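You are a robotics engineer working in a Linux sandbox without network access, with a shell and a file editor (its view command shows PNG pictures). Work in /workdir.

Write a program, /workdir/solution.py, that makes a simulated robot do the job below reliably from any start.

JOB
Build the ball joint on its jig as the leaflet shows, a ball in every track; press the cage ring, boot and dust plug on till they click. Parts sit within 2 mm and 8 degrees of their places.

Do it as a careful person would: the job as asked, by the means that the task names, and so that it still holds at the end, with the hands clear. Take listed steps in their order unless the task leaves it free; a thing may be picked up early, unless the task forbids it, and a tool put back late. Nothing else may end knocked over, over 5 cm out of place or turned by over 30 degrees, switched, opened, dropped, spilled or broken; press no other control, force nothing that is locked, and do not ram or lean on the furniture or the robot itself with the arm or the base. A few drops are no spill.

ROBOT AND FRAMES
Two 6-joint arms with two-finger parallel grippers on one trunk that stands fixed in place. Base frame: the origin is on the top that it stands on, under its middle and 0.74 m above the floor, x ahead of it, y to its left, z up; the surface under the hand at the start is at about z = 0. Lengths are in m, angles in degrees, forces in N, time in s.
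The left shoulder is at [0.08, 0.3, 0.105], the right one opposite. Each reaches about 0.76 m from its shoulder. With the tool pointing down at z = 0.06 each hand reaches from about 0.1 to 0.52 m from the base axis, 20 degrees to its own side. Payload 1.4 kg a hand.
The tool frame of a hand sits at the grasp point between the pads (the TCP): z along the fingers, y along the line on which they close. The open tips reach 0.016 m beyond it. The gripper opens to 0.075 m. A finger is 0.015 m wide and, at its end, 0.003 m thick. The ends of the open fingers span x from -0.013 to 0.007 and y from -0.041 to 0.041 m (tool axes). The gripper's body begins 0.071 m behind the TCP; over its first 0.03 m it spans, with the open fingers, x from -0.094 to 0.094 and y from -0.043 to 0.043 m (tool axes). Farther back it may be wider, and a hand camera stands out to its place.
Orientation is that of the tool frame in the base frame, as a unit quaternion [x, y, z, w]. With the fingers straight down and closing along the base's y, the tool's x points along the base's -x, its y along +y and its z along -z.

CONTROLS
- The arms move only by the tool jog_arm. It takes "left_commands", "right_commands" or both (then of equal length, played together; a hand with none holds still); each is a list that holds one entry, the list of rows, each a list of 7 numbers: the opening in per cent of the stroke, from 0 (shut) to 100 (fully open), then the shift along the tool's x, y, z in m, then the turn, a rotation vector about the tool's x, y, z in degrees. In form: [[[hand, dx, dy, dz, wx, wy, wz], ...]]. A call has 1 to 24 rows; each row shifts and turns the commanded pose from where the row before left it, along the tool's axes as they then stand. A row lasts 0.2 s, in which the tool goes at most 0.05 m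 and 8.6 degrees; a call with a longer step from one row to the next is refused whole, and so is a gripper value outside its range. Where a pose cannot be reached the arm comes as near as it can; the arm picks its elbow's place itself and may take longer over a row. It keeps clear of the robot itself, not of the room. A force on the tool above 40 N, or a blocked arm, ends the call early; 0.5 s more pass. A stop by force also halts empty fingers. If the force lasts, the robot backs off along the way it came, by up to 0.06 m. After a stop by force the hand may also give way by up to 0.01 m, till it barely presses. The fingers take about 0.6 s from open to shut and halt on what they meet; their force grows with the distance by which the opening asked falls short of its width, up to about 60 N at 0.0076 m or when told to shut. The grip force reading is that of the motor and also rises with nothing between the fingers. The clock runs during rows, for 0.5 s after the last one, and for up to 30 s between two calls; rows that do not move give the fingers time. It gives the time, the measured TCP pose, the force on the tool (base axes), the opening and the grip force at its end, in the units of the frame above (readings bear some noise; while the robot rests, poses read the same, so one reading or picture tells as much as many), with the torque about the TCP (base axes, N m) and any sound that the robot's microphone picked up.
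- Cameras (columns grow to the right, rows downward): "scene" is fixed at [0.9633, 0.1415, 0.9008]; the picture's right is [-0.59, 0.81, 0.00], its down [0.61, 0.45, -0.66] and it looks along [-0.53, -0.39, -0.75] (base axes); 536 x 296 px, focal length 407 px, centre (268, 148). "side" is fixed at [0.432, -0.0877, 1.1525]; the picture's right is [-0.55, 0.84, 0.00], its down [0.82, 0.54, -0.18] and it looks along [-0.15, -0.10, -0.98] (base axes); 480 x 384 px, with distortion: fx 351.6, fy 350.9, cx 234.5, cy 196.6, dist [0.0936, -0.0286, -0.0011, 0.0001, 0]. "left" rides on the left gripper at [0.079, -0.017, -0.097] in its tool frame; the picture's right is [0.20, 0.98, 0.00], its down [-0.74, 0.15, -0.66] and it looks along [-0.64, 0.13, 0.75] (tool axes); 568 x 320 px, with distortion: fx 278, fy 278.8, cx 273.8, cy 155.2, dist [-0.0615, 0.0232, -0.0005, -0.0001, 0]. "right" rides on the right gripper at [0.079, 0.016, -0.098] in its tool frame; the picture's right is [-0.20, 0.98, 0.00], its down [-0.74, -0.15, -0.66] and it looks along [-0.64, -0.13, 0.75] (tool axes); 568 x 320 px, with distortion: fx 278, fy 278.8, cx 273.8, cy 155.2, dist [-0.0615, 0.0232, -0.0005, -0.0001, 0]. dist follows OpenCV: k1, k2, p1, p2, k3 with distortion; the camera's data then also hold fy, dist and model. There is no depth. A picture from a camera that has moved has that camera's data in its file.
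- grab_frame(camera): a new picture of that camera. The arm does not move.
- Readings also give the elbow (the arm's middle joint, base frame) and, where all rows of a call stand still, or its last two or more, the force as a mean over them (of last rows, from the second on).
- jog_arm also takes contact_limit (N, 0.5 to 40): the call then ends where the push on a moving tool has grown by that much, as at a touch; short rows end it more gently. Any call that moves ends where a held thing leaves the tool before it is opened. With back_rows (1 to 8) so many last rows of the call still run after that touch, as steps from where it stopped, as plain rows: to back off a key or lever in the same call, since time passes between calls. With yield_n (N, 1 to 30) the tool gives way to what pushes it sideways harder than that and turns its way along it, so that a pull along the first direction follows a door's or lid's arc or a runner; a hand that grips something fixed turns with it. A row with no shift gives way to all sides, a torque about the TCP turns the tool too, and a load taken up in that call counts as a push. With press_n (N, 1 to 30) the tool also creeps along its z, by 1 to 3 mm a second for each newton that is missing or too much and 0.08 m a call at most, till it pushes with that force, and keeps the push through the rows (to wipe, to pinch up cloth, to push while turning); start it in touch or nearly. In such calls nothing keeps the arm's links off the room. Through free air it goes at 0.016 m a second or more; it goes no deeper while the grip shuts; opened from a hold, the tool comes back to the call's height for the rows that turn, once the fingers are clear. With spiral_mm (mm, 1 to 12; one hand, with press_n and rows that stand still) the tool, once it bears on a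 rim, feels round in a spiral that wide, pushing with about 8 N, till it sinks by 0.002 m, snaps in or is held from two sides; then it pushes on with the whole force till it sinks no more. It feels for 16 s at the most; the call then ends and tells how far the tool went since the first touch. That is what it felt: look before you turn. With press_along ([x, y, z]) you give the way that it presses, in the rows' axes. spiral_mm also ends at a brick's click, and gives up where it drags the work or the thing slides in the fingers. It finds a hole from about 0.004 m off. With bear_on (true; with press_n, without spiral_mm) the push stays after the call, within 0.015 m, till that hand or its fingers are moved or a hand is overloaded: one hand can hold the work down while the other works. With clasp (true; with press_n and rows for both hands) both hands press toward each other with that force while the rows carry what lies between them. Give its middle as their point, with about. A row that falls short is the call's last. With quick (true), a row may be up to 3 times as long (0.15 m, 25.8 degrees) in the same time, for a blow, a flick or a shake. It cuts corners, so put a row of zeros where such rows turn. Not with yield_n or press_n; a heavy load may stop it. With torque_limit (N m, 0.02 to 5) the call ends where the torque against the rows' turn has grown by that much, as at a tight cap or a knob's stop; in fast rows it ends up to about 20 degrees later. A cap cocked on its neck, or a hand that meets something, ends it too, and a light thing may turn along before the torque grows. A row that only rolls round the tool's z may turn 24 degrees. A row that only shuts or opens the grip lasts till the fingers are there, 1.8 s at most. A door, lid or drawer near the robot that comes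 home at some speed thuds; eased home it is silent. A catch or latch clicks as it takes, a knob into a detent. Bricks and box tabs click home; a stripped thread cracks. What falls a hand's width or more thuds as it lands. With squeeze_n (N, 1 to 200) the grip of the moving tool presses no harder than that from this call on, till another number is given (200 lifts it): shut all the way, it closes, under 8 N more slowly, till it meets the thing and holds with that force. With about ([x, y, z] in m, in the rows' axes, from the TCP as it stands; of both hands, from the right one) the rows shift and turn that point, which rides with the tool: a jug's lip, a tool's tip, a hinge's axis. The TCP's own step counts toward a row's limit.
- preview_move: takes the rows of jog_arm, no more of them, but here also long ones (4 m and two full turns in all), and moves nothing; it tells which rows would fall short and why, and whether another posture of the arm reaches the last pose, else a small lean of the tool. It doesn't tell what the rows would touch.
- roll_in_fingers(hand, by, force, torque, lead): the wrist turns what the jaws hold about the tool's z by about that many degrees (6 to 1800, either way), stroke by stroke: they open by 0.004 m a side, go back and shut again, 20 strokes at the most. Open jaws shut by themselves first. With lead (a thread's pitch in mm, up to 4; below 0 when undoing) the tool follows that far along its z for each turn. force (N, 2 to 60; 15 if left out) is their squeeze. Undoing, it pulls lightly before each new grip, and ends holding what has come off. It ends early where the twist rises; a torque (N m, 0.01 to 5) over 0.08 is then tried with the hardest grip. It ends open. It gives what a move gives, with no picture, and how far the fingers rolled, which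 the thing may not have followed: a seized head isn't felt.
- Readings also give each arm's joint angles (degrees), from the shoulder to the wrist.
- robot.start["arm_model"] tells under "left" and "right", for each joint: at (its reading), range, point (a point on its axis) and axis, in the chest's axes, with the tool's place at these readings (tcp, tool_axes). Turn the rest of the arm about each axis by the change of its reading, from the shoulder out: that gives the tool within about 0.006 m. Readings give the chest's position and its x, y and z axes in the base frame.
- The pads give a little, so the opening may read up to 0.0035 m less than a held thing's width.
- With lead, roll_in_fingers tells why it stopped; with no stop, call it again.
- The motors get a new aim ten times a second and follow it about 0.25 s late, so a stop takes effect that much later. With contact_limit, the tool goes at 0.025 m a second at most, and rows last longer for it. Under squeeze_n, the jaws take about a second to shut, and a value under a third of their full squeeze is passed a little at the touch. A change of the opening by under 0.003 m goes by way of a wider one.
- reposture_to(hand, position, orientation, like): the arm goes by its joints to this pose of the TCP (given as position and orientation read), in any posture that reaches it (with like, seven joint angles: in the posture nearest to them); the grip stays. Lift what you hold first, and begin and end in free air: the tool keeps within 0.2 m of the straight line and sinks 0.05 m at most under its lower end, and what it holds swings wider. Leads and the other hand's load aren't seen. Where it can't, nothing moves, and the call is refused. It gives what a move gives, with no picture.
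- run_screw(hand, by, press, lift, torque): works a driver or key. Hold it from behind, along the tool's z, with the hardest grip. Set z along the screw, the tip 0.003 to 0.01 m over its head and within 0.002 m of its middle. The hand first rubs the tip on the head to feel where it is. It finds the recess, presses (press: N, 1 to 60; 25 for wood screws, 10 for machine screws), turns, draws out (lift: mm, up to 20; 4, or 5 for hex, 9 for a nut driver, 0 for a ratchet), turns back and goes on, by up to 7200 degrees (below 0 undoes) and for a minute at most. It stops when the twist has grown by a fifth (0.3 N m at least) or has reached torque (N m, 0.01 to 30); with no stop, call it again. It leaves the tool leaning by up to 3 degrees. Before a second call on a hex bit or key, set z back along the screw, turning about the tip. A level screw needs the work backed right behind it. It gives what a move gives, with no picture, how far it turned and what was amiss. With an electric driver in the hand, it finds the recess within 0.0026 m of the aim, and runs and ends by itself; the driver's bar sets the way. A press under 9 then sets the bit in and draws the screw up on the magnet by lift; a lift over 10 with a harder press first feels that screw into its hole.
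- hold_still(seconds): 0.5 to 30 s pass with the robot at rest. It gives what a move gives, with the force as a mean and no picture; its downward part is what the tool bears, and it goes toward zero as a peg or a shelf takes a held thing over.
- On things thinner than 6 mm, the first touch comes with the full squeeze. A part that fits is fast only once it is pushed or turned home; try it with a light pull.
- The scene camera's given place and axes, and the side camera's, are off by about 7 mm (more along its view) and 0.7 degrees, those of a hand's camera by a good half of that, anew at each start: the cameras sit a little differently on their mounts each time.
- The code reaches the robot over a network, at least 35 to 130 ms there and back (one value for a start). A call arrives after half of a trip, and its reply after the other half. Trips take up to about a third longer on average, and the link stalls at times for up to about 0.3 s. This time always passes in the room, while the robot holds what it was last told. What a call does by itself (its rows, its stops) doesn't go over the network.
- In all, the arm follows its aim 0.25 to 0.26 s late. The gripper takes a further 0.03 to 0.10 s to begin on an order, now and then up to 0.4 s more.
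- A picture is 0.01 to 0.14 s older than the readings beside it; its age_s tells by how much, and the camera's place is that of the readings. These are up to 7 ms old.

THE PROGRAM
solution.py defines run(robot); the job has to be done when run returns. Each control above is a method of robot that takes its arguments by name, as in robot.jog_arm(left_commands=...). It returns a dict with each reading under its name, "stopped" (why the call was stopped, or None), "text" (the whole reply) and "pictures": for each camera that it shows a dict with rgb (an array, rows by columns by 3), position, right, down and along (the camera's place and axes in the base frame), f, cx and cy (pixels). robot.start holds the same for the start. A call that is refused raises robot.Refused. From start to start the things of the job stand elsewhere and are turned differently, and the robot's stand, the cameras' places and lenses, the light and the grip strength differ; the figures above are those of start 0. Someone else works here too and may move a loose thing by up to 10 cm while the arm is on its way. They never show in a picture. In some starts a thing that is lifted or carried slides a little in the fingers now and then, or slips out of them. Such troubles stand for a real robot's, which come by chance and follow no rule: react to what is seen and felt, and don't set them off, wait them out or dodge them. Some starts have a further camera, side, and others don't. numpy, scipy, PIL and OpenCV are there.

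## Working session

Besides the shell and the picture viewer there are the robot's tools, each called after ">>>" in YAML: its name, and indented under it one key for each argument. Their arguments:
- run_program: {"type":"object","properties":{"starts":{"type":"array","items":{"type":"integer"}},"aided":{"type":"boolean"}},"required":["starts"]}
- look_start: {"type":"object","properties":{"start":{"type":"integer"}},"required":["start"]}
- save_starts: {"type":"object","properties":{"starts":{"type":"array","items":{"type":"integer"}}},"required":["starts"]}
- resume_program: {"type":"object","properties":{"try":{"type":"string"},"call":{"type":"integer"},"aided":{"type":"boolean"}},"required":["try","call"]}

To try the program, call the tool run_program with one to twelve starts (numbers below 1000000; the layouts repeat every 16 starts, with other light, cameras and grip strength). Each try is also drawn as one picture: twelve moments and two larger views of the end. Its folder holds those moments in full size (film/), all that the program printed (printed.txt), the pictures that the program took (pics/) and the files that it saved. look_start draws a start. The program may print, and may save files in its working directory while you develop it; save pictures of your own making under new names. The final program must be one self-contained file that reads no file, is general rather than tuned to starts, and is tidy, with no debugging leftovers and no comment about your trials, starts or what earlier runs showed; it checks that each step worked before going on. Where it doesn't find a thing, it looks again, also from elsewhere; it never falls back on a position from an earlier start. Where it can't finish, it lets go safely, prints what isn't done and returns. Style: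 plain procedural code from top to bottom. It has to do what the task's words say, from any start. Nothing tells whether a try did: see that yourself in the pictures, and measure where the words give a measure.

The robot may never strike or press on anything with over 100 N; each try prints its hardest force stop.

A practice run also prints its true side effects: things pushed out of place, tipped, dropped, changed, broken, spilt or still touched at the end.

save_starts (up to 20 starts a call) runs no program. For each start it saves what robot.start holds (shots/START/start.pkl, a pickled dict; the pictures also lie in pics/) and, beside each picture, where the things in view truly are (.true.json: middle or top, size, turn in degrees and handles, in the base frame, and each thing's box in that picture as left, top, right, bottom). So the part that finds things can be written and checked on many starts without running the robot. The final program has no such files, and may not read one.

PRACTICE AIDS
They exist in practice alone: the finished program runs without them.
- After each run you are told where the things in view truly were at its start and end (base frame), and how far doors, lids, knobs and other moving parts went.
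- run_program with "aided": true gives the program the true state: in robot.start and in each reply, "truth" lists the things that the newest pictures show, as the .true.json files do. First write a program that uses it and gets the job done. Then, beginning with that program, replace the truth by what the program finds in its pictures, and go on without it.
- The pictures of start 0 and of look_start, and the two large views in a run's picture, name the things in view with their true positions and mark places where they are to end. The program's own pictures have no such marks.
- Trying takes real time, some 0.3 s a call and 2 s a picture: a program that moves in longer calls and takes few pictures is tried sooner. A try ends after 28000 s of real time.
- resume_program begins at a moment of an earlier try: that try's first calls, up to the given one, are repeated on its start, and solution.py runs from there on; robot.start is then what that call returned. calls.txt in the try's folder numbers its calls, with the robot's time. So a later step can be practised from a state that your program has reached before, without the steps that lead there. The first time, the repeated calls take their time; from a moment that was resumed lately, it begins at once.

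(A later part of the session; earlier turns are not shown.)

```bash
cd /workdir && sed -n 900,1270p solution.py
```

```text
MARGIN = 0.012
OTHER_ARM, LEAFLET_AND_WALL, BODY, BARRED = 2, slice(3, 5), slice(6, 9), 9


def start_chart(job):
    steps = (np.arange(CHART_SIZE) - CHART_SIZE // 2) * CELL
    local = np.dstack([*np.meshgrid(steps, steps, indexing="ij"), np.zeros((CHART_SIZE, CHART_SIZE))])
    job["chart"] = {"local": local, "bare": np.zeros((CHART_SIZE, CHART_SIZE), bool)}
    chart_obstacles(job)


def chart_obstacles(job):
    """For each level, the distance of each cell from what may stand that high; below 0 inside."""
    chart = job["chart"]
    depth, clear, points = chart["local"][..., 0], chart["bare"].copy(), apply(jig_pose(job), chart["local"])[..., :2]
    for thing in standing(job):
        clear |= np.linalg.norm(points - thing["pose"][:2, 3], axis=2) < SHAPES[thing["kind"]]["radius"] + 8 * MM
    covered = ndimage.binary_opening(~clear, np.ones((3, 3)), border_value=1)
    by_arms = np.min([np.linalg.norm(points - shoulder(hand)[:2], axis=2) for hand in SIDE], 0) < 0.11
    wide = ndimage.binary_opening(covered & (depth > LEAFLET_LINE) & ~by_arms, np.ones((12, 5)))
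    front = np.where(wide, depth, np.inf).min(0)
    leaflet = np.where((depth >= front) & ~by_arms, np.clip((depth - front) * LEAFLET_SLOPE, CLUTTER + MM, 0.27), 0)
    boots = [thing for thing in job["things"] if thing["kind"] == "boot"]
    high = covered & ((np.linalg.norm(chart["local"], axis=2) > 0.5) | (not boots))
    for boot in boots:
        high |= (np.linalg.norm(points - boot["pose"][:2, 3], axis=2) < 0.145) & (boot["place"] == "bench")
    tall = np.where(depth > WALL_LINE, 2.0, leaflet)
    layers = [covered] + [tall > below for below in LEVELS[:-1]] + [high]
    chart["distances"] = np.dstack([cv2.distanceTransform(np.uint8(~layer), cv2.DIST_L2, 5).clip(0, 999)
                                    - cv2.distanceTransform(np.uint8(layer), cv2.DIST_L2, 5) for layer in layers]) * CELL


def chart_cells(job, points):
    cells = np.round(apply(inverse(jig_pose(job)), points)[..., :2] / CELL).astype(int) + CHART_SIZE // 2
    return tuple(np.moveaxis(np.clip(cells, 0, CHART_SIZE - 1), -1, 0))


def standing(job):
    return [thing for thing in job["things"] if thing["place"] != "hand"]


def upright_distance(aside, above):
    """Distance from an upright body, given how far a point is beside it and above it."""
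    return np.hypot(np.maximum(aside, 0), np.maximum(above, 0)) + np.minimum(np.maximum(aside, above), 0)


def load_spheres(thing):
    """Spheres in the tool frame that enclose a held thing."""
    if thing is None:
        return None
    spheres, bottom = [], 0.0
    for _, _, radius, top in SHAPES[thing["kind"]]["hull"]:
        size = min(radius, (top - bottom) / 2)
        count = int(np.ceil(np.pi * (radius - size) / size)) + 1
        angles = np.arange(count) * 2 * np.pi / count
        spheres += [((radius - size) * np.cos(a), (radius - size) * np.sin(a), (top + bottom) / 2, size * 1.15) for a in angles]
        bottom = top
    return np.c_[apply(thing["in_tool"], np.array(spheres)[:, :3]), np.array(spheres)[:, 3]]


def gaps(job, hand, joints, opening, held=None, skip=()):
    """Clearance of each posture (rows) from each obstacle (columns).

    The columns: charted clutter, the room that moved things may take up, the other arm, the leaflet,
    the wall, the bench, three for the robot's own body, the barred postures, and each known thing.
    """
    middles, radii, link = arm_spheres(hand, joints, opening, load_spheres(held))
    heights, outer = middles[..., 2], link > 0

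    def from_spheres(others, sizes, which):
        between = np.linalg.norm(middles[:, which, None] - others[..., None, :, :], axis=3)
        return (between - radii[which, None] - sizes).min((1, 2))

    def from_cylinders(cylinders):
        x, y, radius, top = np.array(cylinders).T
        aside = np.hypot(middles[:, outer, :1] - x, middles[:, outer, 1:2] - y) - radius
        return (upright_distance(aside, heights[:, outer, None] - top) - radii[outer, None]).min((1, 2))

    if "chart" in job:
        aside = job["chart"]["distances"][chart_cells(job, middles)]
        apart = upright_distance(aside, heights[..., None] - np.r_[LEVELS, BOOT_HIGH]) - radii[:, None]
        columns = [apart[:, outer, 0].min(1), np.minimum(apart[..., -1], heights - radii - CLUTTER)[:, outer].min(1),
                   apart[:, :, 1:-2].min((1, 2)), apart[..., -2].min(1)]
    else:
        columns = [(heights - radii - BOOT_HIGH)[:, outer].min(1)] * 2 + [np.ones(len(heights))] * 2
    other = OTHER[hand]
    other_middles, other_radii, _ = arm_spheres(other, true_joints(job, other), job[other]["opening"])
    pole = beads((0, 0, 60, 32), (-200, 0, 560, 45), 16)
    columns.insert(OTHER_ARM, from_spheres(other_middles[0], other_radii + (0.01 if "calibrated" in job[other] else 0.02), link >= 0))
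    columns += [(heights - radii).min(1) + MARGIN,
                from_spheres(pole[:, :3], pole[:, 3], link >= 0),
                from_spheres(middles[:, link == 0], radii[link == 0] - MARGIN, link == 3),
                from_cylinders([(0, 0, 0.055, 0.055)] + [(*shoulder(side)[:2], 0.052, 0.15) for side in SIDE]),
                np.linalg.norm((np.atleast_2d(joints)[:, None] - job[hand]["barred"]) * [1, 1, 1, 0.6, 0.6, 0.3], axis=2).min(1) / 4 - 0.015]
    for thing in standing(job):
        if not any(thing is skipped for skipped in skip):
            hull = SHAPES[thing["kind"]]["hull"]
            columns.append(from_cylinders(np.c_[apply(thing["pose"], hull[:, :3] * [1, 1, 0])[:, :2], hull[:, 2], hull[:, 3] + thing["pose"][2, 3]]))
    return np.array(columns).T


def is_clear(job, hand, corners):
    """Whether a route keeps its margin, or at least gains room from its two ends on."""
    path = filled(corners)
    if joint_room(path).min() < min(DEG, joint_room(path[[0, -1]]).min() - 1e-6):
        return False
    room = gaps(job, hand, path, job[hand]["opening"], job[hand]["held"])
    gone = np.r_[0, np.cumsum(np.linalg.norm(np.diff(tool_pose(hand, path)[:, :3, 3], axis=0), axis=1))][:, None]
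    gain = np.where(np.arange(room.shape[1]) < 2, 0.25, np.where(room[0] < -0.02, 0.0, 0.06))
    return bool((room >= np.minimum(MARGIN, np.minimum(room[0] + gain * gone, room[-1] + gain * (gone[-1] - gone)) - 2 * MM)).all())


def raised(hand, joints, height):
    """Posture with the tool at least that high, drawn toward the shoulder as far as that takes."""
    pose = tool_pose(hand, joints)
    inward = np.r_[(shoulder(hand) - pose[:3, 3])[:2], 0]
    for part in np.arange(0, 0.5, 0.05):
        lifted = joints_for(hand, shift(*(inward * part + [0, 0, max(height - pose[2, 3], 0)])) @ pose)
        if joint_room(lifted) > 2 * DEG:
            return lifted
    return joints


def routes(job, hand, goal, effort):
    """Corners of ways from the arm's posture to the goal: straight, raised, back the way it came, or by a detour."""
    start = true_joints(job, hand)
    yield [start, goal]
    for height in (0.06, 0.075, 0.09, 0.11, 0.13, 0.15, 0.17):
        yield [start, raised(hand, start, height), raised(hand, goal, height), goal]
    trail = job[hand]["trail"][::-1][:10]
    for count in range(2, len(trail) + 1 if effort else 0):
        yield [start, *trail[:count], goal]
    ends = [raised(hand, joints, tool_pose(hand, joints)[2, 3] + 0.04) for joints in (start, goal)]
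    bank = job[hand]["bank"]
    detour = (abs(bank - start) + abs(bank - goal)) @ [2, 1.5, 1.5, 1, 1, 0.4]
    for k, via in enumerate(bank[np.argsort(detour * job["dice"].uniform(1, 1.5, len(bank)))[:effort]]):
        yield [start, *ends[:1][:k % 2], via, *ends[1:][:k // 2 % 2], goal]


def travel(job, hand, goal, pace=FAST, effort=150, onward=()):
    """Move to a posture by a clear way, if the robot can then go on through the onward postures; else False."""
    for corners in routes(job, hand, goal, effort):
        if is_clear(job, hand, corners):
            if robot_allows(job, hand, [*corners, *onward]):
                for start, end in zip(corners, corners[1:]):
                    if abs(end - start).max() > 1e-6:
                        follow(job, hand, filled([start, end])[1:], pace)
                job[hand]["trail"] += corners
                return True
            if gaps(job, hand, np.array([goal, *onward]), 0.0)[:, BARRED].min() < 0:
                break
    return False


def posture_bank(job, hand, count=9000):
    """Many postures with the hand well above the bench, to look from and to pass through."""
    radius, bearing, height, heading, pitch = job["dice"].uniform(
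        [0.12, -np.pi, 0.085, -110 * DEG, -25 * DEG], [0.52, np.pi, 0.21, 110 * DEG, 25 * DEG], (count, 5)).T
    poses = pointing(bearing + heading, pitch)
    poses[:, :3, 3] = np.c_[shoulder(hand)[:2] + radius[:, None] * np.c_[np.cos(bearing), np.sin(bearing)], height]
    joints = joints_for(hand, poses)
    return joints[joint_room(joints) > 7 * DEG]


# ---------------------------------------------------------------- finding the jig

NEARLY_SHUT = 0.003
JIG_FLOOR = spread(0.15, 0.12)


def bird_view(view, image, corner, size, z, cell):
    """An image of the view as seen from above at the height z; rows run along x, columns along y."""
    x, y = np.meshgrid(corner[0] + np.arange(size[0]) * cell, corner[1] + np.arange(size[1]) * cell, indexing="ij")
    return sample(image, project(view, np.dstack([x, y, np.full(x.shape, z)])))


def peaks(scores, count, apart):
    """Cells of the highest local maxima."""
    cells = np.argwhere((scores == ndimage.maximum_filter(scores, apart)) & (scores > 0))
    return cells[np.argsort(-scores[tuple(cells.T)])[:count]]


def blue_plates(views):
    """Poses, up to a quarter turn, at which the views show something like the jig's blue plate; best first."""
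    corner, cell, seen = np.array([-0.3, -0.7]), 0.004, 0
    for view in views:
        red, green, blue = cv2.split(view["rgb"].astype(np.float32))
        seen = seen + bird_view(view, np.float32((blue > 1.35 * red) & (blue > 1.1 * green) & (blue > 45)), corner, (300, 350), 0.01, cell)
    x, y = np.meshgrid(*[np.arange(-28, 29) * cell] * 2, indexing="ij")
    angles, scores = np.arange(0, 90, 5) * DEG, []
    for a in angles:
        edge = np.maximum(abs(x * np.cos(a) + y * np.sin(a)), abs(y * np.cos(a) - x * np.sin(a)))
        plate, middle, round_it = (edge < 0.059) & (np.hypot(x, y) > 0.043), np.hypot(x, y) < 0.03, (edge > 0.064) & (edge < 0.085)
        scores.append(cv2.filter2D(seen, -1, np.float32(plate / plate.sum() - 0.7 * middle / middle.sum() - round_it / round_it.sum())))
    best, which = np.max(scores, 0), np.argmax(scores, 0)
    poses = [shift(*(corner + found * cell)) @ turn("z", angles[which[tuple(found)]])
             for found in peaks(best, 4, 61) if best[tuple(found)] > 0.12]
    return [pose for pose in poses if min(np.linalg.norm(pose[:3, 3] - shoulder(hand)) for hand in SIDE) < 0.6]


def label_contrast(view, pose):
    """How much less blue the plate is where its label belongs than on the opposite side."""
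    strip = np.array([(x, y, 10) for x in (-52, -50, -48) for y in range(-26, 27, 4)]) * MM
    shares = []
    for points in (apply(pose, strip), apply(pose, strip * [-1, 1, 1])):
        points = points[in_sight(view, points, [{"kind": "jig", "pose": pose}])]
        red, _, blue = sample(view["rgb"], project(view, points)).astype(float).T
        shares.append(np.mean(blue > 1.35 * red + 8) if len(points) > 8 else 0.5)
    return shares[1] - shares[0]


def refresh(job):
    """Bring the things' poses up to date; they are kept relative to the jig, or to the tool that holds them."""
    for thing in job["things"]:
        thing["pose"] = true_tool(job, thing["hand"]) @ thing["in_tool"] if thing["place"] == "hand" else jig_pose(job) @ thing["from_jig"]


def set_pose(job, thing, pose):
    thing.update(pose=pose, from_jig=inverse(jig_pose(job)) @ pose)
    return thing


def sightings(job, hand, postures, points):
    """Which points each posture's camera has in its picture beside the shut fingers, their distances and steepness."""
    cameras = tool_pose(hand, postures) @ mount(job, hand)
    offsets = points - cameras[:, None, :3, 3]
    lens = job[hand]["lens"]
    pixels = project(lens, offsets @ cameras[:, :3, :3])
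    distances = np.linalg.norm(offsets, axis=2)
    seen = in_picture(lens, pixels, 16) & (sample(lens["blind"], pixels, cv2.INTER_NEAREST) == 0)
    return seen, distances, -offsets[..., 2] / distances


def go_to_best(job, hand, postures, merits, tries=25):
    """Move to the best of the postures that is free, is not behind the trunk and can be reached."""
    merits = merits * (postures[:, 0] < 100 * DEG)
    ranked = postures[np.argsort(-merits)[:np.sum(merits > 0)]]
    batches = (ranked[first:first + 60] for first in range(0, len(ranked), 60))
    free = (goal for batch in batches for goal in batch[gaps(job, hand, batch, job[hand]["opening"], job[hand]["held"]).min(1) > MARGIN])
    return any(travel(job, hand, goal, effort=20) for goal in islice(free, tries))


def jig_merits(job, hand, postures, pose):
    """How well each posture shows a jig at this pose."""
    marks = np.array([(x, y, 10) for x in (-62, 0, 62) for y in (-62, 0, 62)] + [(0, 0, 50)]) * MM
    seen, distances, steepness = sightings(job, hand, postures, apply(pose, marks))
    return seen.mean(1) ** 4 * np.minimum(steepness[:, 4], 0.8) / np.maximum(distances[:, 4], 0.2)


def check_jig(job, hand, view=None, variants=None):
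    """Correct the readings by the jig, with what is mounted on it, in a picture."""
    view = look(job, hand) if view is None else view
    refresh(job)
    jig, relative = job["things"][0], seen_by(job, hand, lambda state: jig_pose(job, state))
    mounted = [thing for thing in job["things"][1:] if thing["place"] == "jig"]
    others = [thing for thing in job["things"] if thing["place"] != "jig"]
    fit = locate(view, jig, uncertainty(job, relative) + JIG_FLOOR, others, mounted, variants)
    if fit is None or fit["points"] < 25 or fit["score"] < (0.5 if fit["points"] >= 60 else 0.6):
        return False
    learn(job, view, fit, relative, JIG_FLOOR)
    refresh(job)
    return True


def recognise_jig(job, hand):
    """Look for the jig in a new picture of this hand and take its place into the filter."""
    view, best = look(job, hand), (0.0, None)
    for rough in blue_plates([view]):
        for quarter in turn("z", np.arange(2) * np.pi / 2):
            fit = locate(view, {"kind": "jig", "pose": rough @ quarter}, spread((5, 5, 10), (3, 3, 4)), variants=list(turn("z", np.arange(-6, 7, 3) * DEG)))
            if fit is not None and fit["score"] > 0.58 and fit["points"] > 200:
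                contrast = label_contrast(view, fit["pose"])
                if abs(contrast) > 0.3 and fit["score"] + abs(contrast) > best[0]:
                    best = fit["score"] + abs(contrast), fit["pose"] @ turn("z", np.pi * (contrast < 0))
    if best[1] is None:
        return False
    job["state"][JIG_PLACE] = best[1][0, 3], best[1][1, 3], yaw_of(best[1])
    job["things"] = [{"kind": "jig", "place": "jig", "from_jig": np.eye(4)}]
    return check_jig(job, hand, view, list(turn("z", np.arange(-4, 5, 2) * DEG)))


def wake(job, hand):
    """Get an arm ready for use: find its camera's mount and shut the fingers, so that they hide little."""
    arm = job[hand]
    if "bank" in arm:
        return
    set_grip(job, hand, STROKE)
    if not any(learn_mount(job, hand) for _ in range(2)):
        print("the %s camera did not find its fingers; going on with its nominal place" % hand)
    set_grip(job, hand, NEARLY_SHUT)
    view = look(job, hand)
    arm["lens"] = dict(view, camera=np.eye(4), blind=cv2.dilate(np.uint8(view["fingers"]), np.ones((15, 15))))
    arm["bank"] = posture_bank(job, hand)
    arm["novelty"] = np.ones(len(arm["bank"]))


def tucked_postures(job, hand):
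    """Postures drawn in toward the shoulder along the arm's present bearing, which are safe before anything is known."""
    now = true_tool(job, hand)[:3, 3]
    bearing, poses = np.arctan2(*(now - shoulder(hand))[1::-1]), []
    for radius in (0.14, 0.17, 0.2, 0.24):
        for heading in np.arange(-110, 111, 10) * DEG:
            for pitch in np.arange(-30, 21, 10) * DEG:
                place = shoulder(hand)[:2] + radius * np.array([np.cos(bearing), np.sin(bearing)])
                poses.append(shift(*place, 0.16) @ pointing(bearing + heading, pitch))
    postures = joints_for(hand, np.array(poses))
    return postures[(joint_room(postures) > 5 * DEG) & (postures[:, 1] > -35 * DEG)]


def find_jig(job):
    """Find the jig roughly with the fixed cameras, then closely with a hand; else look all round with both."""
    robot = job["robot"]
    fixed = [name for name in robot.start["pictures"] if name not in SIDE]
    pictures = [robot.start["pictures"][name] for name in fixed]
    for attempt in range(3):
        places = blue_plates([make_view(picture) for picture in pictures])
        if attempt:
            places += [shift(x, y) for x, y in ((0.3, 0.0), (0.28, 0.25), (0.28, -0.25), (0.45, 0.12), (0.45, -0.12))]
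        for place in places:
            hands = sorted(SIDE, key=lambda hand: np.linalg.norm(place[:3, 3] - shoulder(hand)))
            for hand in hands[:1 + min(attempt, 1)]:
                wake(job, hand)
                postures = tucked_postures(job, hand)
                merits = jig_merits(job, hand, postures, place) * job["dice"].uniform(1, 1 + attempt, len(postures))
                if go_to_best(job, hand, postures, merits + 1e-6) and recognise_jig(job, hand):
                    return hand
        pictures = [robot.grab_frame(camera=name)["pictures"][name] for name in fixed]
    raise Trouble("the jig was not found")


def posture_distances(postures, joints):
    return np.linalg.norm((postures - joints) * [1, 1, 1, 1, 1, 0.6], axis=1)


def calibrate(job, hand, count=5):
    """Look at the jig from postures that differ much, till the arm's errors are known; gives the views."""
    wake(job, hand)
    arm, views, looked_from = job[hand], [], []
    for _ in range(2 * count):
        novelty = np.ones(len(arm["bank"]))
        for earlier in looked_from:
            novelty = np.minimum(novelty, posture_distances(arm["bank"], earlier) / 1.5)
        if not go_to_best(job, hand, arm["bank"], novelty * np.sqrt(jig_merits(job, hand, arm["bank"], jig_pose(job)))):
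            break
        looked_from.append(true_joints(job, hand))
        view = look(job, hand)
        if check_jig(job, hand, view, list(turn("z", np.arange(-6, 7, 3) * DEG)) if len(views) < 2 else None):
            views.append((view, inverse(jig_pose(job))))
        if len(views) == count:
            break
    if len(views) < 2:
        raise Trouble("the %s camera could not make out the jig" % hand)
    arm["calibrated"] = True
    return [dict(view, camera=jig_pose(job) @ to_jig @ view["camera"], tool=jig_pose(job) @ to_jig @ view["tool"]) for view, to_jig in views]


def jig_views(job, hand):
    """Views of the jig, each corrected by it: first from where the hand is, then from other places."""
    bank, novelty = job[hand]["bank"], 1.0
    steep = sightings(job, hand, bank, apply(jig_pose(job), [[0, 0, RACE_TOP]]))[2][:, 0] ** 6
    for moves in range(4):
        if moves and not go_to_best(job, hand, bank, novelty * steep * jig_merits(job, hand, bank, jig_pose(job))):
            return
        novelty = np.minimum(novelty, posture_distances(bank, true_joints(job, hand)))
        view = look(job, hand)
        check_jig(job, hand, view)
        yield view


# ---------------------------------------------------------------- telling things from the bench
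```

```bash
cd /workdir && sed -n 1270,1660p solution.py
```

```text
def hues(view):
    """Per pixel: how green, how blue against red, and how bright it is, on a log scale."""
    red, green, blue = cv2.split(np.log(cv2.GaussianBlur(view["rgb"].astype(np.float32), (0, 0), 1.3) + 4))
    return np.dstack([green - (red + blue) / 2, blue - red, green])


def mark_bare(job, view):
    """Mark the pixels that show bare bench, by the hue that prevails in front of the jig."""
    view["hues"] = hues(view)
    pixels = project(view, job["front spots"])
    pixels = pixels[in_picture(view, pixels)]
    samples = job[view["hand"]].setdefault("bench samples", [])
    samples += list(sample(view["hues"], pixels[sample(np.uint8(view["fingers"]), pixels) == 0]))
    table = np.array(samples[-1500:]).reshape(-1, 3)
    bench = np.median(table, 0)
    for reach in (3, 1.5, 1):
        bench = np.median(table[np.linalg.norm((table - bench)[:, :2] / [0.015, 0.03], axis=1) < reach + 1], 0)
    view["hues"] -= np.float32(bench)
    calm = cv2.GaussianBlur(view["energy"], (0, 0), 1.0) < 30
    view["bare"] = (np.linalg.norm(view["hues"][..., :2] / [0.018, 0.04], axis=2) < 1) & (view["hues"][..., 2] > -0.8) & calm & ~view["fingers"]


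def chart_view(job, view):
    """Enter the bare bench of a view in the chart; behind the jig only where it is seen from the front."""
    chart, eye = job["chart"], view["camera"][:3, 3]
    offsets = chart["local"] - apply(inverse(jig_pose(job)), eye)
    bare = cv2.erode(np.uint8(view["bare"]), np.ones((3, 3)), borderValue=0)
    frontal = (chart["local"][..., 0] < LEAFLET_LINE) | (offsets[..., 0] > 0.8 * abs(offsets[..., 1]))
    seen = sample(bare, project(view, apply(jig_pose(job), chart["local"])), cv2.INTER_NEAREST) > 0
    chart["bare"] |= seen & frontal & (np.linalg.norm(offsets, axis=2) < 0.6)


# ---------------------------------------------------------------- spotting parts
#
# A thing on the bench carries a merit, which tells how sure it is that the thing is there.

RIMS = {"outer race": [(39.75, 25.2), (39.75, 0)], "ball cage": [(27.85, 0), (23.7, 2.7)],
        "inner race": [(15.2, 32.5), (8.8, 32.5), (22.6, 19.4)], "cage ring": [(27.9, 10), (23.75, 10), (27.85, 0)],
        "boot": [(42.65, 0), (41.4, 8), (15.55, 68), (11.25, 68)], "dust plug": [(14.6, 10), (7.7, 28.4)]}
LEAST_SCORE = {"outer race": 0.5, "ball cage": 0.55, "inner race": 0.4, "cage ring": 0.62, "boot": 0.52, "dust plug": 0.5}
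BALL, PLATE, WORKPLACE = 7.5 * MM, 10 * MM, 0.5


def rim_matches(view, kinds):
    """Places on the bench at which the picture shows circles like those of these kinds of part."""
    cell, layers, found = 0.002, {}, []
    corner = view["camera"][:2, 3] + view["camera"][:2, 2] * 0.3 - 0.45
    image = np.dstack([view["tones"], view["energy"] / (view["energy"] + 16) * ~view["fingers"]])
    x, y = np.meshgrid(*[np.arange(-25, 26) * cell / MM] * 2, indexing="ij")
    waves = np.cos(2 * np.arctan2(y, x)), np.sin(2 * np.arctan2(y, x))
    for kind in kinds:
        total = 0
        for radius, z in RIMS[kind]:
            if z not in layers:
                flat = bird_view(view, image, corner, (450, 450), z * MM, cell)
                gx, gy = cv2.Sobel(flat[..., :3], -1, 0, 1), cv2.Sobel(flat[..., :3], -1, 1, 0)
                weight = flat[..., 3] / ((gx * gx + gy * gy).sum(2) + 1)
                layers[z] = (gx * gx - gy * gy).sum(2) * weight, 2 * (gx * gy).sum(2) * weight
            band = np.exp(-((np.hypot(x, y) - radius) / 1.8) ** 2)
            for layer, wave in zip(layers[z], waves):
                total = total + cv2.filter2D(layer, -1, np.float32(band * wave / band.sum())) / len(RIMS[kind])
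        found += [(kind, corner + peak * cell) for peak in peaks(total, 3, 11) if total[tuple(peak)] > 0.15]
    return found


def part_merit(view, kind, fit):
    """Above 0 if a fit is good enough, and in the right colours, to be such a part."""
    if fit is None or fit["points"] < 45:
        return -1.0
    green, blue, light = sample(view["hues"], project(view, apply(fit["pose"], fit["edges"][:, :3]))).T
    if kind == "dust plug":
        coloured = np.median(green) < -0.12
    elif kind == "boot":
        coloured = np.percentile(blue, 15) < -0.2 or np.median(light) < -0.6
    elif kind == "cage ring" or kind == "ball cage":
        coloured = np.median(green) > -0.12 and np.median(blue) < 0.15
    else:
        coloured = np.median(green) > -0.12 and abs(np.median(blue)) < 0.2
    return fit["score"] - LEAST_SCORE[kind] if coloured else -1.0


def ball_cues(view, middles, count=16):
    """What speaks for and against a ball with its middle at each point of a grid."""
    pixels, toward = np.float32(project(view, middles)), middles - view["camera"][:3, 3]
    across = np.cross(toward, [1e-6, 0, 1])
    right, up = (np.float32(project(view, middles + BALL * unit(axis)) - pixels) for axis in (across, np.cross(across, toward)))
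    outward = [right * np.float32(np.cos(a)) + up * np.float32(np.sin(a)) for a in np.arange(count) * 2 * np.pi / count]

    def ring(image, size):
        return sum(sample(image, pixels + size * way) for way in outward) / len(outward)

    outlined = 0
    for way, tangent in zip(outward, outward[count // 4:] + outward):
        u, v = np.moveaxis(tangent, -1, 0)
        outlined = outlined + (sample(view["grain"], pixels + way) * np.dstack([v * v - u * u, -2 * u * v])).sum(2) / (u * u + v * v + 1e-9)
    green, blue, light = cv2.split(view["hues"])
    bench, plate = np.exp(-(green / 0.03) ** 2 - (blue / 0.07) ** 2), np.clip((blue - 0.3) * 3, 0, 1)
    busy = view["energy"] / (view["energy"] + 30)
    return np.dstack([outlined / len(outward), ring(bench, 1.7), ring(plate, 1.7), ring(plate, 0.7), ring(busy, 0.55),
                      ring(np.clip((light - 0.25) * 5, 0, 1), 0.75), np.tanh(ring(light, 0.3)) ** 2, np.ones(pixels.shape[:2])])


def ball_odds(view, middles):
    """Log odds for a ball at each point of a grid."""
    return ball_cues(view, middles) @ [14.0, 7.0, 3.5, -15.0, 6.5, -6.5, -8.0, -13.5]


def spots_round(view, middle, reach, step=0.7 * MM):
    """A grid of places round a point, square to the line of sight."""
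    steps = np.arange(-round(reach / step), round(reach / step) + 1) * step
    return middle + np.dstack(np.meshgrid(steps, steps)) @ np.linalg.svd([middle - view["camera"][:3, 3]])[2][1:]


def centre_ball(job, view, rough):
    """The exact middle of a ball and how like one it looks: its outline is faint, but it is busy where it mirrors the room."""
    grid, toward = spots_round(view, rough, 16 * MM, 0.35 * MM), unit(view["camera"][:3, 3] - rough)
    offsets, inner = (grid[13:-13, 13:-13] - rough) / BALL, (slice(33, -33),) * 2
    facing = np.sqrt(np.clip(1 - (offsets ** 2).sum(2), 0, 1))
    room = 2 * facing * (offsets[..., 2] + facing * toward[2]) > toward[2] - 0.03
    rest = (np.linalg.norm(offsets, axis=2) < 1.5) & ~room
    parts = [thing for thing in mounted(job) if thing["kind"] != "ball" and over_plate(job, rough)]
    seen = np.float32(in_sight(view, (grid + BALL * toward).reshape(-1, 3), parts).reshape(grid.shape[:2]))
    busy = sample(view["energy"] / (view["energy"] + 60), project(view, grid)) * seen
    inside, outside = (cv2.filter2D(busy, -1, area / area.sum()) / np.maximum(cv2.filter2D(seen, -1, area / area.sum()), 0.7) for area in (room, rest))
    likeness = 1.6 * (inside - outside)[inner] + ball_cues(view, grid[inner], 40)[..., 0]
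    return grid[inner].reshape(-1, 3)[likeness.argmax()], likeness.max()


def over_plate(job, points):
    return (abs(apply(inverse(jig_pose(job)), points)[..., :2]) < [0.064, 0.07]).all(-1)


def spot_balls(job, view):
    """Places and log odds of what looks like a ball and is no other known thing."""
    height, width = view["rgb"].shape[:2]
    pixels, eye = np.dstack(np.meshgrid(np.arange(width), np.arange(height))), view["camera"][:3, 3]
    low, high = on_level(view, pixels, BALL), on_level(view, pixels, BALL + PLATE)
    middles = np.where(over_plate(job, high)[:, None], high, low).reshape(height, width, 3)
    usable = (np.linalg.norm(middles - eye, axis=2) < 0.55) & in_picture(view, pixels, 10)
    usable &= np.linalg.norm(middles - jig_pose(job)[:3, 3], axis=2) < WORKPLACE
    usable &= cv2.dilate(np.uint8(view["fingers"]), np.ones((9, 9))) == 0
    odds = ball_odds(view, middles)
    cells = tuple(peaks((odds + 2) * usable, 12, 13).T)
    points, odds = middles[cells], odds[cells]
    for thing in job["things"]:
        if thing["kind"] != "ball":
            size = 0.044 if thing["kind"] == "jig" else SHAPES[thing["kind"]]["radius"] + (thing["place"] == "bench") * 8 * MM
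            apart = (np.linalg.norm((points - thing["pose"][:3, 3])[:, :2], axis=1) > size) & ~behind_thing(points, eye, thing)
            points, odds = points[apart], odds[apart]
    return zip(points, odds)


def forget(job, thing):
    job["things"] = [other for other in job["things"] if other is not thing]


def on_bench(job, kind=None):
    return [thing for thing in job["things"] if thing["place"] == "bench" and kind in (None, thing["kind"])]


def near(job, pose, distance):
    return [thing for thing in on_bench(job) if np.linalg.norm((thing["pose"] - pose)[:2, 3]) < distance]


def on_leaflet(job, view, pose, radius):
    """Whether something seen behind the jig has no bare bench round it, and so is only a picture."""
    pixels = project(view, apply(pose, circle(radius / MM + 14, 0)[:, :3] * MM))
    return (inverse(jig_pose(job)) @ pose)[0, 3] > LEAFLET_LINE and sample(np.float32(view["bare"]), pixels).mean() < 0.25


def enter_parts(job, view):
    """Enter the parts that a view shows. Of two in one place, the better fit stays."""
    used = [thing["kind"] for thing in job["things"] if thing["place"] != "bench"]
    for kind, place in rim_matches(view, [kind for kind in RIMS if kind not in used]):
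        pose = shift(*place)
        distance = np.linalg.norm(pose[:3, 3] - view["camera"][:3, 3])
        if distance > 0.6 or np.linalg.norm(place - jig_pose(job)[:2, 3]) > WORKPLACE:
            continue
        if over_plate(job, pose[:3, 3]) or on_leaflet(job, view, pose, SHAPES[kind]["radius"]):
            continue
        fit = locate(view, {"kind": kind, "pose": pose}, spread((3, 3, 3), (1, 1, 6)), job["things"][:1], variants=headings(kind, 10 * DEG))
        merit = part_merit(view, kind, fit)
        if merit > 0:
            merit *= min(1.0, fit["points"] / len(SHAPES[kind]["edges"]) * 2.5)
            rivals = near(job, fit["pose"], SHAPES[kind]["radius"] + 8 * MM)
            if all(rival["kind"] == "ball" or rival["score"] + rival["merit"] < fit["score"] + merit for rival in rivals):
                for rival in rivals:
                    forget(job, rival)
                part = {"kind": kind, "place": "bench", "merit": merit, "score": fit["score"]}
                job["things"].append(set_pose(job, part, upright(fit["pose"], 0.0)))


def enter_balls(job, view):
    """Enter the balls that a view shows, and doubt those that it should show and does not."""
    eye, missed = view["camera"][:3, 3], on_bench(job, "ball")
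    for middle, odds in spot_balls(job, view):
        pose, merit = shift(*middle) @ shift(z=-BALL), min(odds + 1.5, 5) / 20
        known = [ball for ball in near(job, pose, 0.02) if ball["kind"] == "ball"]
        merit -= 0.07 * sum(np.linalg.norm((jig_pose(job) @ decoy - pose)[:2, 3]) < 0.015 for decoy in job["decoys"])
        if not known and merit > 0 and not on_leaflet(job, view, pose, BALL):
            job["things"].append(set_pose(job, {"kind": "ball", "place": "bench", "merit": merit}, pose))
        elif known and any(known[0] is ball for ball in missed):
            if merit > 0.1:
                x, y, _ = (middle + known[0]["pose"][:3, 3]) / 2
                set_pose(job, known[0], shift(x, y, PLATE * over_plate(job, [x, y, 0])))
            known[0]["merit"] = min(known[0]["merit"] + merit, 0.5)
            missed = [ball for ball in missed if ball is not known[0]]
    for ball in missed:
        rim = ball["pose"][:3, 3] + np.array([(-14, 0, 8), (14, 0, 8), (0, -14, 8), (0, 14, 8)]) * MM
        if np.linalg.norm(rim[0] - eye) < 0.45 and in_sight(view, rim, [thing for thing in job["things"] if thing is not ball]).all():
            ball["merit"] -= 0.1 if ball["merit"] < 0.3 or ball_odds(view, spots_round(view, rim.mean(0), 8 * MM)).max() < -5 else 0
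        if ball["merit"] <= 0:
            forget(job, ball)


# ---------------------------------------------------------------- spotting a part that has fallen
#
# It may lean on something, or lie on its side at one of these tilts (degrees).

LYING = {"inner race": (90, 118), "boot": (112,), "dust plug": (66, 115)}


def attitudes(kind):
    """Poses, about its middle, in which a fallen part may have come to rest."""
    leans = [turn("z", a) @ turn("y", tilt * DEG) for tilt in (0, 15, 30, 45) + LYING.get(kind, ())
             for a in np.linspace(0, 2 * np.pi, min(tilt // 3 + 1, 24), endpoint=False)]
    return [lean @ heading @ shift(z=-SHAPES[kind]["height"] / 2) for lean in leans for heading in headings(kind, 15 * DEG) or [np.eye(4)]]


def edge_points(kind, pose):
    return apply(pose, SHAPES[kind]["edges"][:, :3] * MM)


def dropped(job, kind, pose):
    """The pose, raised or lowered till the part rests on the bench or on the work."""
    points, ground = edge_points(kind, pose), 0.0
    for thing in mounted(job):
        x, y, radius, top = SHAPES[thing["kind"]]["hull"].T
        local = apply(inverse(thing["pose"]), points)
        under = np.hypot(local[:, :1] - x, local[:, 1:2] - y) < radius
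        ground = np.maximum(ground, (under * (top + thing["pose"][2, 3])).max(1))
    return shift(z=(ground - points[:, 2]).max()) @ pose


def strange_pixels(job, view, place, radius):
    """Where, near a place, a view shows something of that size that is neither bench nor plate nor a known part."""
    x, y = np.meshgrid(*[np.arange(-0.36, 0.36, CELL)] * 2)
    grid = np.dstack([place[0] + x, place[1] + y, np.full(x.shape, PLATE + MM)])
    pixels, known = project(view, grid), [thing for thing in standing(job) if thing["kind"] != "ball"]
    strange = sample(np.float32(~view["bare"] & (view["hues"][..., 1] < 0.4)), pixels)
    strange *= in_sight(view, grid.reshape(-1, 3), known).reshape(x.shape)
    strange *= np.where(job["chart"]["bare"][chart_cells(job, grid)] | over_plate(job, grid), 1, 0.4)
    share = cv2.GaussianBlur(strange, (0, 0), radius / CELL / 1.5) * np.exp(-(np.hypot(x, y) / (0.25 + 0.02 * job["searches"])) ** 2)
    return [pixels[tuple(cell)] for cell in peaks(share - 0.1, 3, 9)]


def is_fallen_part(job, view, kind, fit):
    """Whether a fit is good, rests on enough of the part's edges, and has it lying on something."""
    if part_merit(view, kind, fit) <= 0 or fit["points"] < 0.2 * len(SHAPES[kind]["edges"]):
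        return False
    return over_plate(job, fit["pose"][:3, 3]) or -8 * MM < edge_points(kind, fit["pose"])[:, 2].min() < 16 * MM


def enter_fallen(job, view, lost):
    """Look for a lost part in any attitude. It is entered once two views agree on it."""
    kind, part = lost["kind"], {"kind": lost["kind"], "place": "bench", "merit": 0.2}
    for from_jig in lost["glimpses"]:
        fit = locate(view, dict(part, pose=jig_pose(job) @ from_jig), spread(3, 3), mounted(job))
        if is_fallen_part(job, view, kind, fit):
            for ball in near(job, fit["pose"] @ shift(z=SHAPES[kind]["height"] / 2), SHAPES[kind]["radius"] + 8 * MM):
                if ball["kind"] == "ball":
                    forget(job, ball)
            job["things"].append(set_pose(job, {**part, "score": fit["score"], "lost at": lost["from_jig"]}, fit["pose"]))
            return
    for pixel in strange_pixels(job, view, (jig_pose(job) @ lost["from_jig"])[:3, 3], SHAPES[kind]["radius"]):
        guess = shift(*on_level(view, pixel, PLATE + SHAPES[kind]["height"] / 2)[0])
        variants = [inverse(guess) @ dropped(job, kind, guess @ attitude) for attitude in attitudes(kind)]
        fit = locate(view, dict(part, pose=guess), spread(7, 6), mounted(job), variants=variants)
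        if is_fallen_part(job, view, kind, fit):
            lost["glimpses"].append(inverse(jig_pose(job)) @ fit["pose"])
            suspect(job, fit["pose"][:3, 3], 0.05)


def lose(job, thing, reach):
    """A thing is not where it was thought to be; it may lie anywhere within about that reach."""
    forget(job, thing)
    suspect(job, thing["pose"][:3, 3], reach)
    if thing["kind"] != "ball":
        job["lost"] = {"kind": thing["kind"], "from_jig": thing.get("lost at", inverse(jig_pose(job)) @ thing["pose"]), "glimpses": []}


# ---------------------------------------------------------------- searching the bench

SURE = 0.12


def start_search(job):
    """Spots on the bench, each with the chance that a part lies there unseen."""
    x, y = (grid.ravel() for grid in np.meshgrid(np.arange(-0.4, 0.33, 0.03), np.arange(-0.6, 0.61, 0.03)))
    spots = apply(jig_pose(job), np.c_[x, y, 0 * x])
    within = (np.min([np.linalg.norm(spots - shoulder(hand), axis=1) for hand in SIDE], 0) < 0.72) & (np.hypot(x, y) < WORKPLACE)
    job.update(spots=spots[within], decoys=[], searches=0, lost=None)
    job["front spots"] = spots[(abs(x + 0.04) < 0.2) & (abs(y) < 0.45) & (np.hypot(x, y) > 0.09)]
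    job["doubt"] = job["usual"] = (np.exp(-(np.hypot(x, y) / 0.34) ** 2) * np.where((x > LEAFLET_LINE) | (x < -0.3), 0.4, 1))[within]


def insight(job, hand, postures):
    """The chance that each posture's picture reveals a ball on each spot."""
    seen, distances, steepness = sightings(job, hand, postures, job["spots"])
    return seen * np.interp(distances, [0.3, 0.45, 0.65], [0.85, 0.55, 0.0]) * np.interp(steepness, [0.25, 0.55], [0.3, 1])


def observe(job, view):
    """Take in all that a view shows of the bench."""
    refresh(job)
    mark_bare(job, view)
    chart_view(job, view)
    enter_parts(job, view)
    if job["lost"] is not None and job["lost"]["kind"] in missing(job):
        enter_fallen(job, view, job["lost"])
    enter_balls(job, view)
    chart_obstacles(job)
    shown = insight(job, view["hand"], view["joints"][None])[0] * in_sight(view, job["spots"] + [0, 0, BALL], standing(job))
    bare = sample(cv2.blur(np.float32(view["bare"]), (9, 9)), project(view, job["spots"]))
    job["doubt"] = job["doubt"] * (1 - shown * (0.3 + 0.7 * bare)) + 0.01 * job["usual"]
    job[view["hand"]]["novelty"] *= 1 - 0.8 * np.exp(-(posture_distances(job[view["hand"]]["bank"], view["joints"]) / 0.6) ** 2)


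def make_ready(job, hand):
    """Correct an arm's readings before its first use, and take in what its camera saw meanwhile."""
    if "calibrated" not in job[hand]:
        for view in calibrate(job, hand):
            observe(job, view)


def park(job, hand, shunned=()):
    """Draw an arm in and up, away from the jig, from the other arm and from the shunned places."""
    arm = job[hand]
    wake(job, hand)
    places = tool_pose(hand, arm["bank"])[:, :3, 3]
    away = sum(np.minimum(np.linalg.norm(places - place, axis=1), 0.32) for place in (jig_pose(job)[:3, 3], *shunned))
    away += 0.5 * np.minimum(places[:, 1] * SIDE[hand], 0.45)
    merits = 1 + away + np.minimum(places[:, 2], 0.15) - np.maximum(np.linalg.norm(places - shoulder(hand), axis=1), 0.22)
    arm["parked"] = go_to_best(job, hand, arm["bank"], merits - 0.02 * abs(arm["bank"] - true_joints(job, hand)).max(1))


def take_turn(job, hand, postures=None):
    """Make way for an arm: the other one is parked if it has been used or is near these postures."""
    other = OTHER[hand]
    if postures is not None and gaps(job, hand, postures, STROKE)[:, OTHER_ARM].min() < 0.03:
        park(job, other, tool_pose(hand, postures)[:, :3, 3])
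    elif "calibrated" in job[other] and not job[other]["parked"]:
        park(job, other)
    job[hand]["parked"] = False
    make_ready(job, hand)


def search_once(job, hands):
    """Look at the bench from where most is to be learnt."""
    choices = []
    job["searches"] += 1
    for hand in hands:
        wake(job, hand)
        bank = job[hand]["bank"]
        merits = np.concatenate([insight(job, hand, batch) @ job["doubt"] for batch in np.array_split(bank, 10)])
        merits *= job[hand]["novelty"] / (1 + 0.08 * abs(bank - true_joints(job, hand)).max(1))
        merits *= np.linalg.norm((tool_pose(hand, bank) - jig_pose(job))[:, :2, 3], axis=1) < WORKPLACE - 0.05
        choices.append((merits.max() * (0.6 if job[hand]["parked"] or "calibrated" not in job[hand] else 1), hand, merits))
    for _, hand, merits in sorted(choices, key=lambda choice: -choice[0]):
        take_turn(job, hand)
        set_grip(job, hand, NEARLY_SHUT)
        if go_to_best(job, hand, job[hand]["bank"], merits):
            observe(job, look(job, hand))
            return
    raise Trouble("no arm can get to a place to look from")


def suspect(job, place, reach):
    """Parts may lie unseen round a place."""
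    job["doubt"] = job["doubt"] + 2 * np.exp(-(np.linalg.norm((job["spots"] - place)[:, :2], axis=1) / reach) ** 2)


def missing(job):
    """The kinds of which too few have been found."""
    sure = [thing["kind"] for thing in job["things"] if thing["place"] != "bench" or thing["merit"] > SURE * (thing["kind"] == "ball")]
    return [kind for kind in RIMS if kind not in sure] + ["ball"] * (6 - sure.count("ball"))
# ---------------------------------------------------------------- choosing how to hold a part
#
# Per kind: height of the finger tips above the part's foot and width between the pads (mm),
# and the pitches of the tool that will do (degrees).
```

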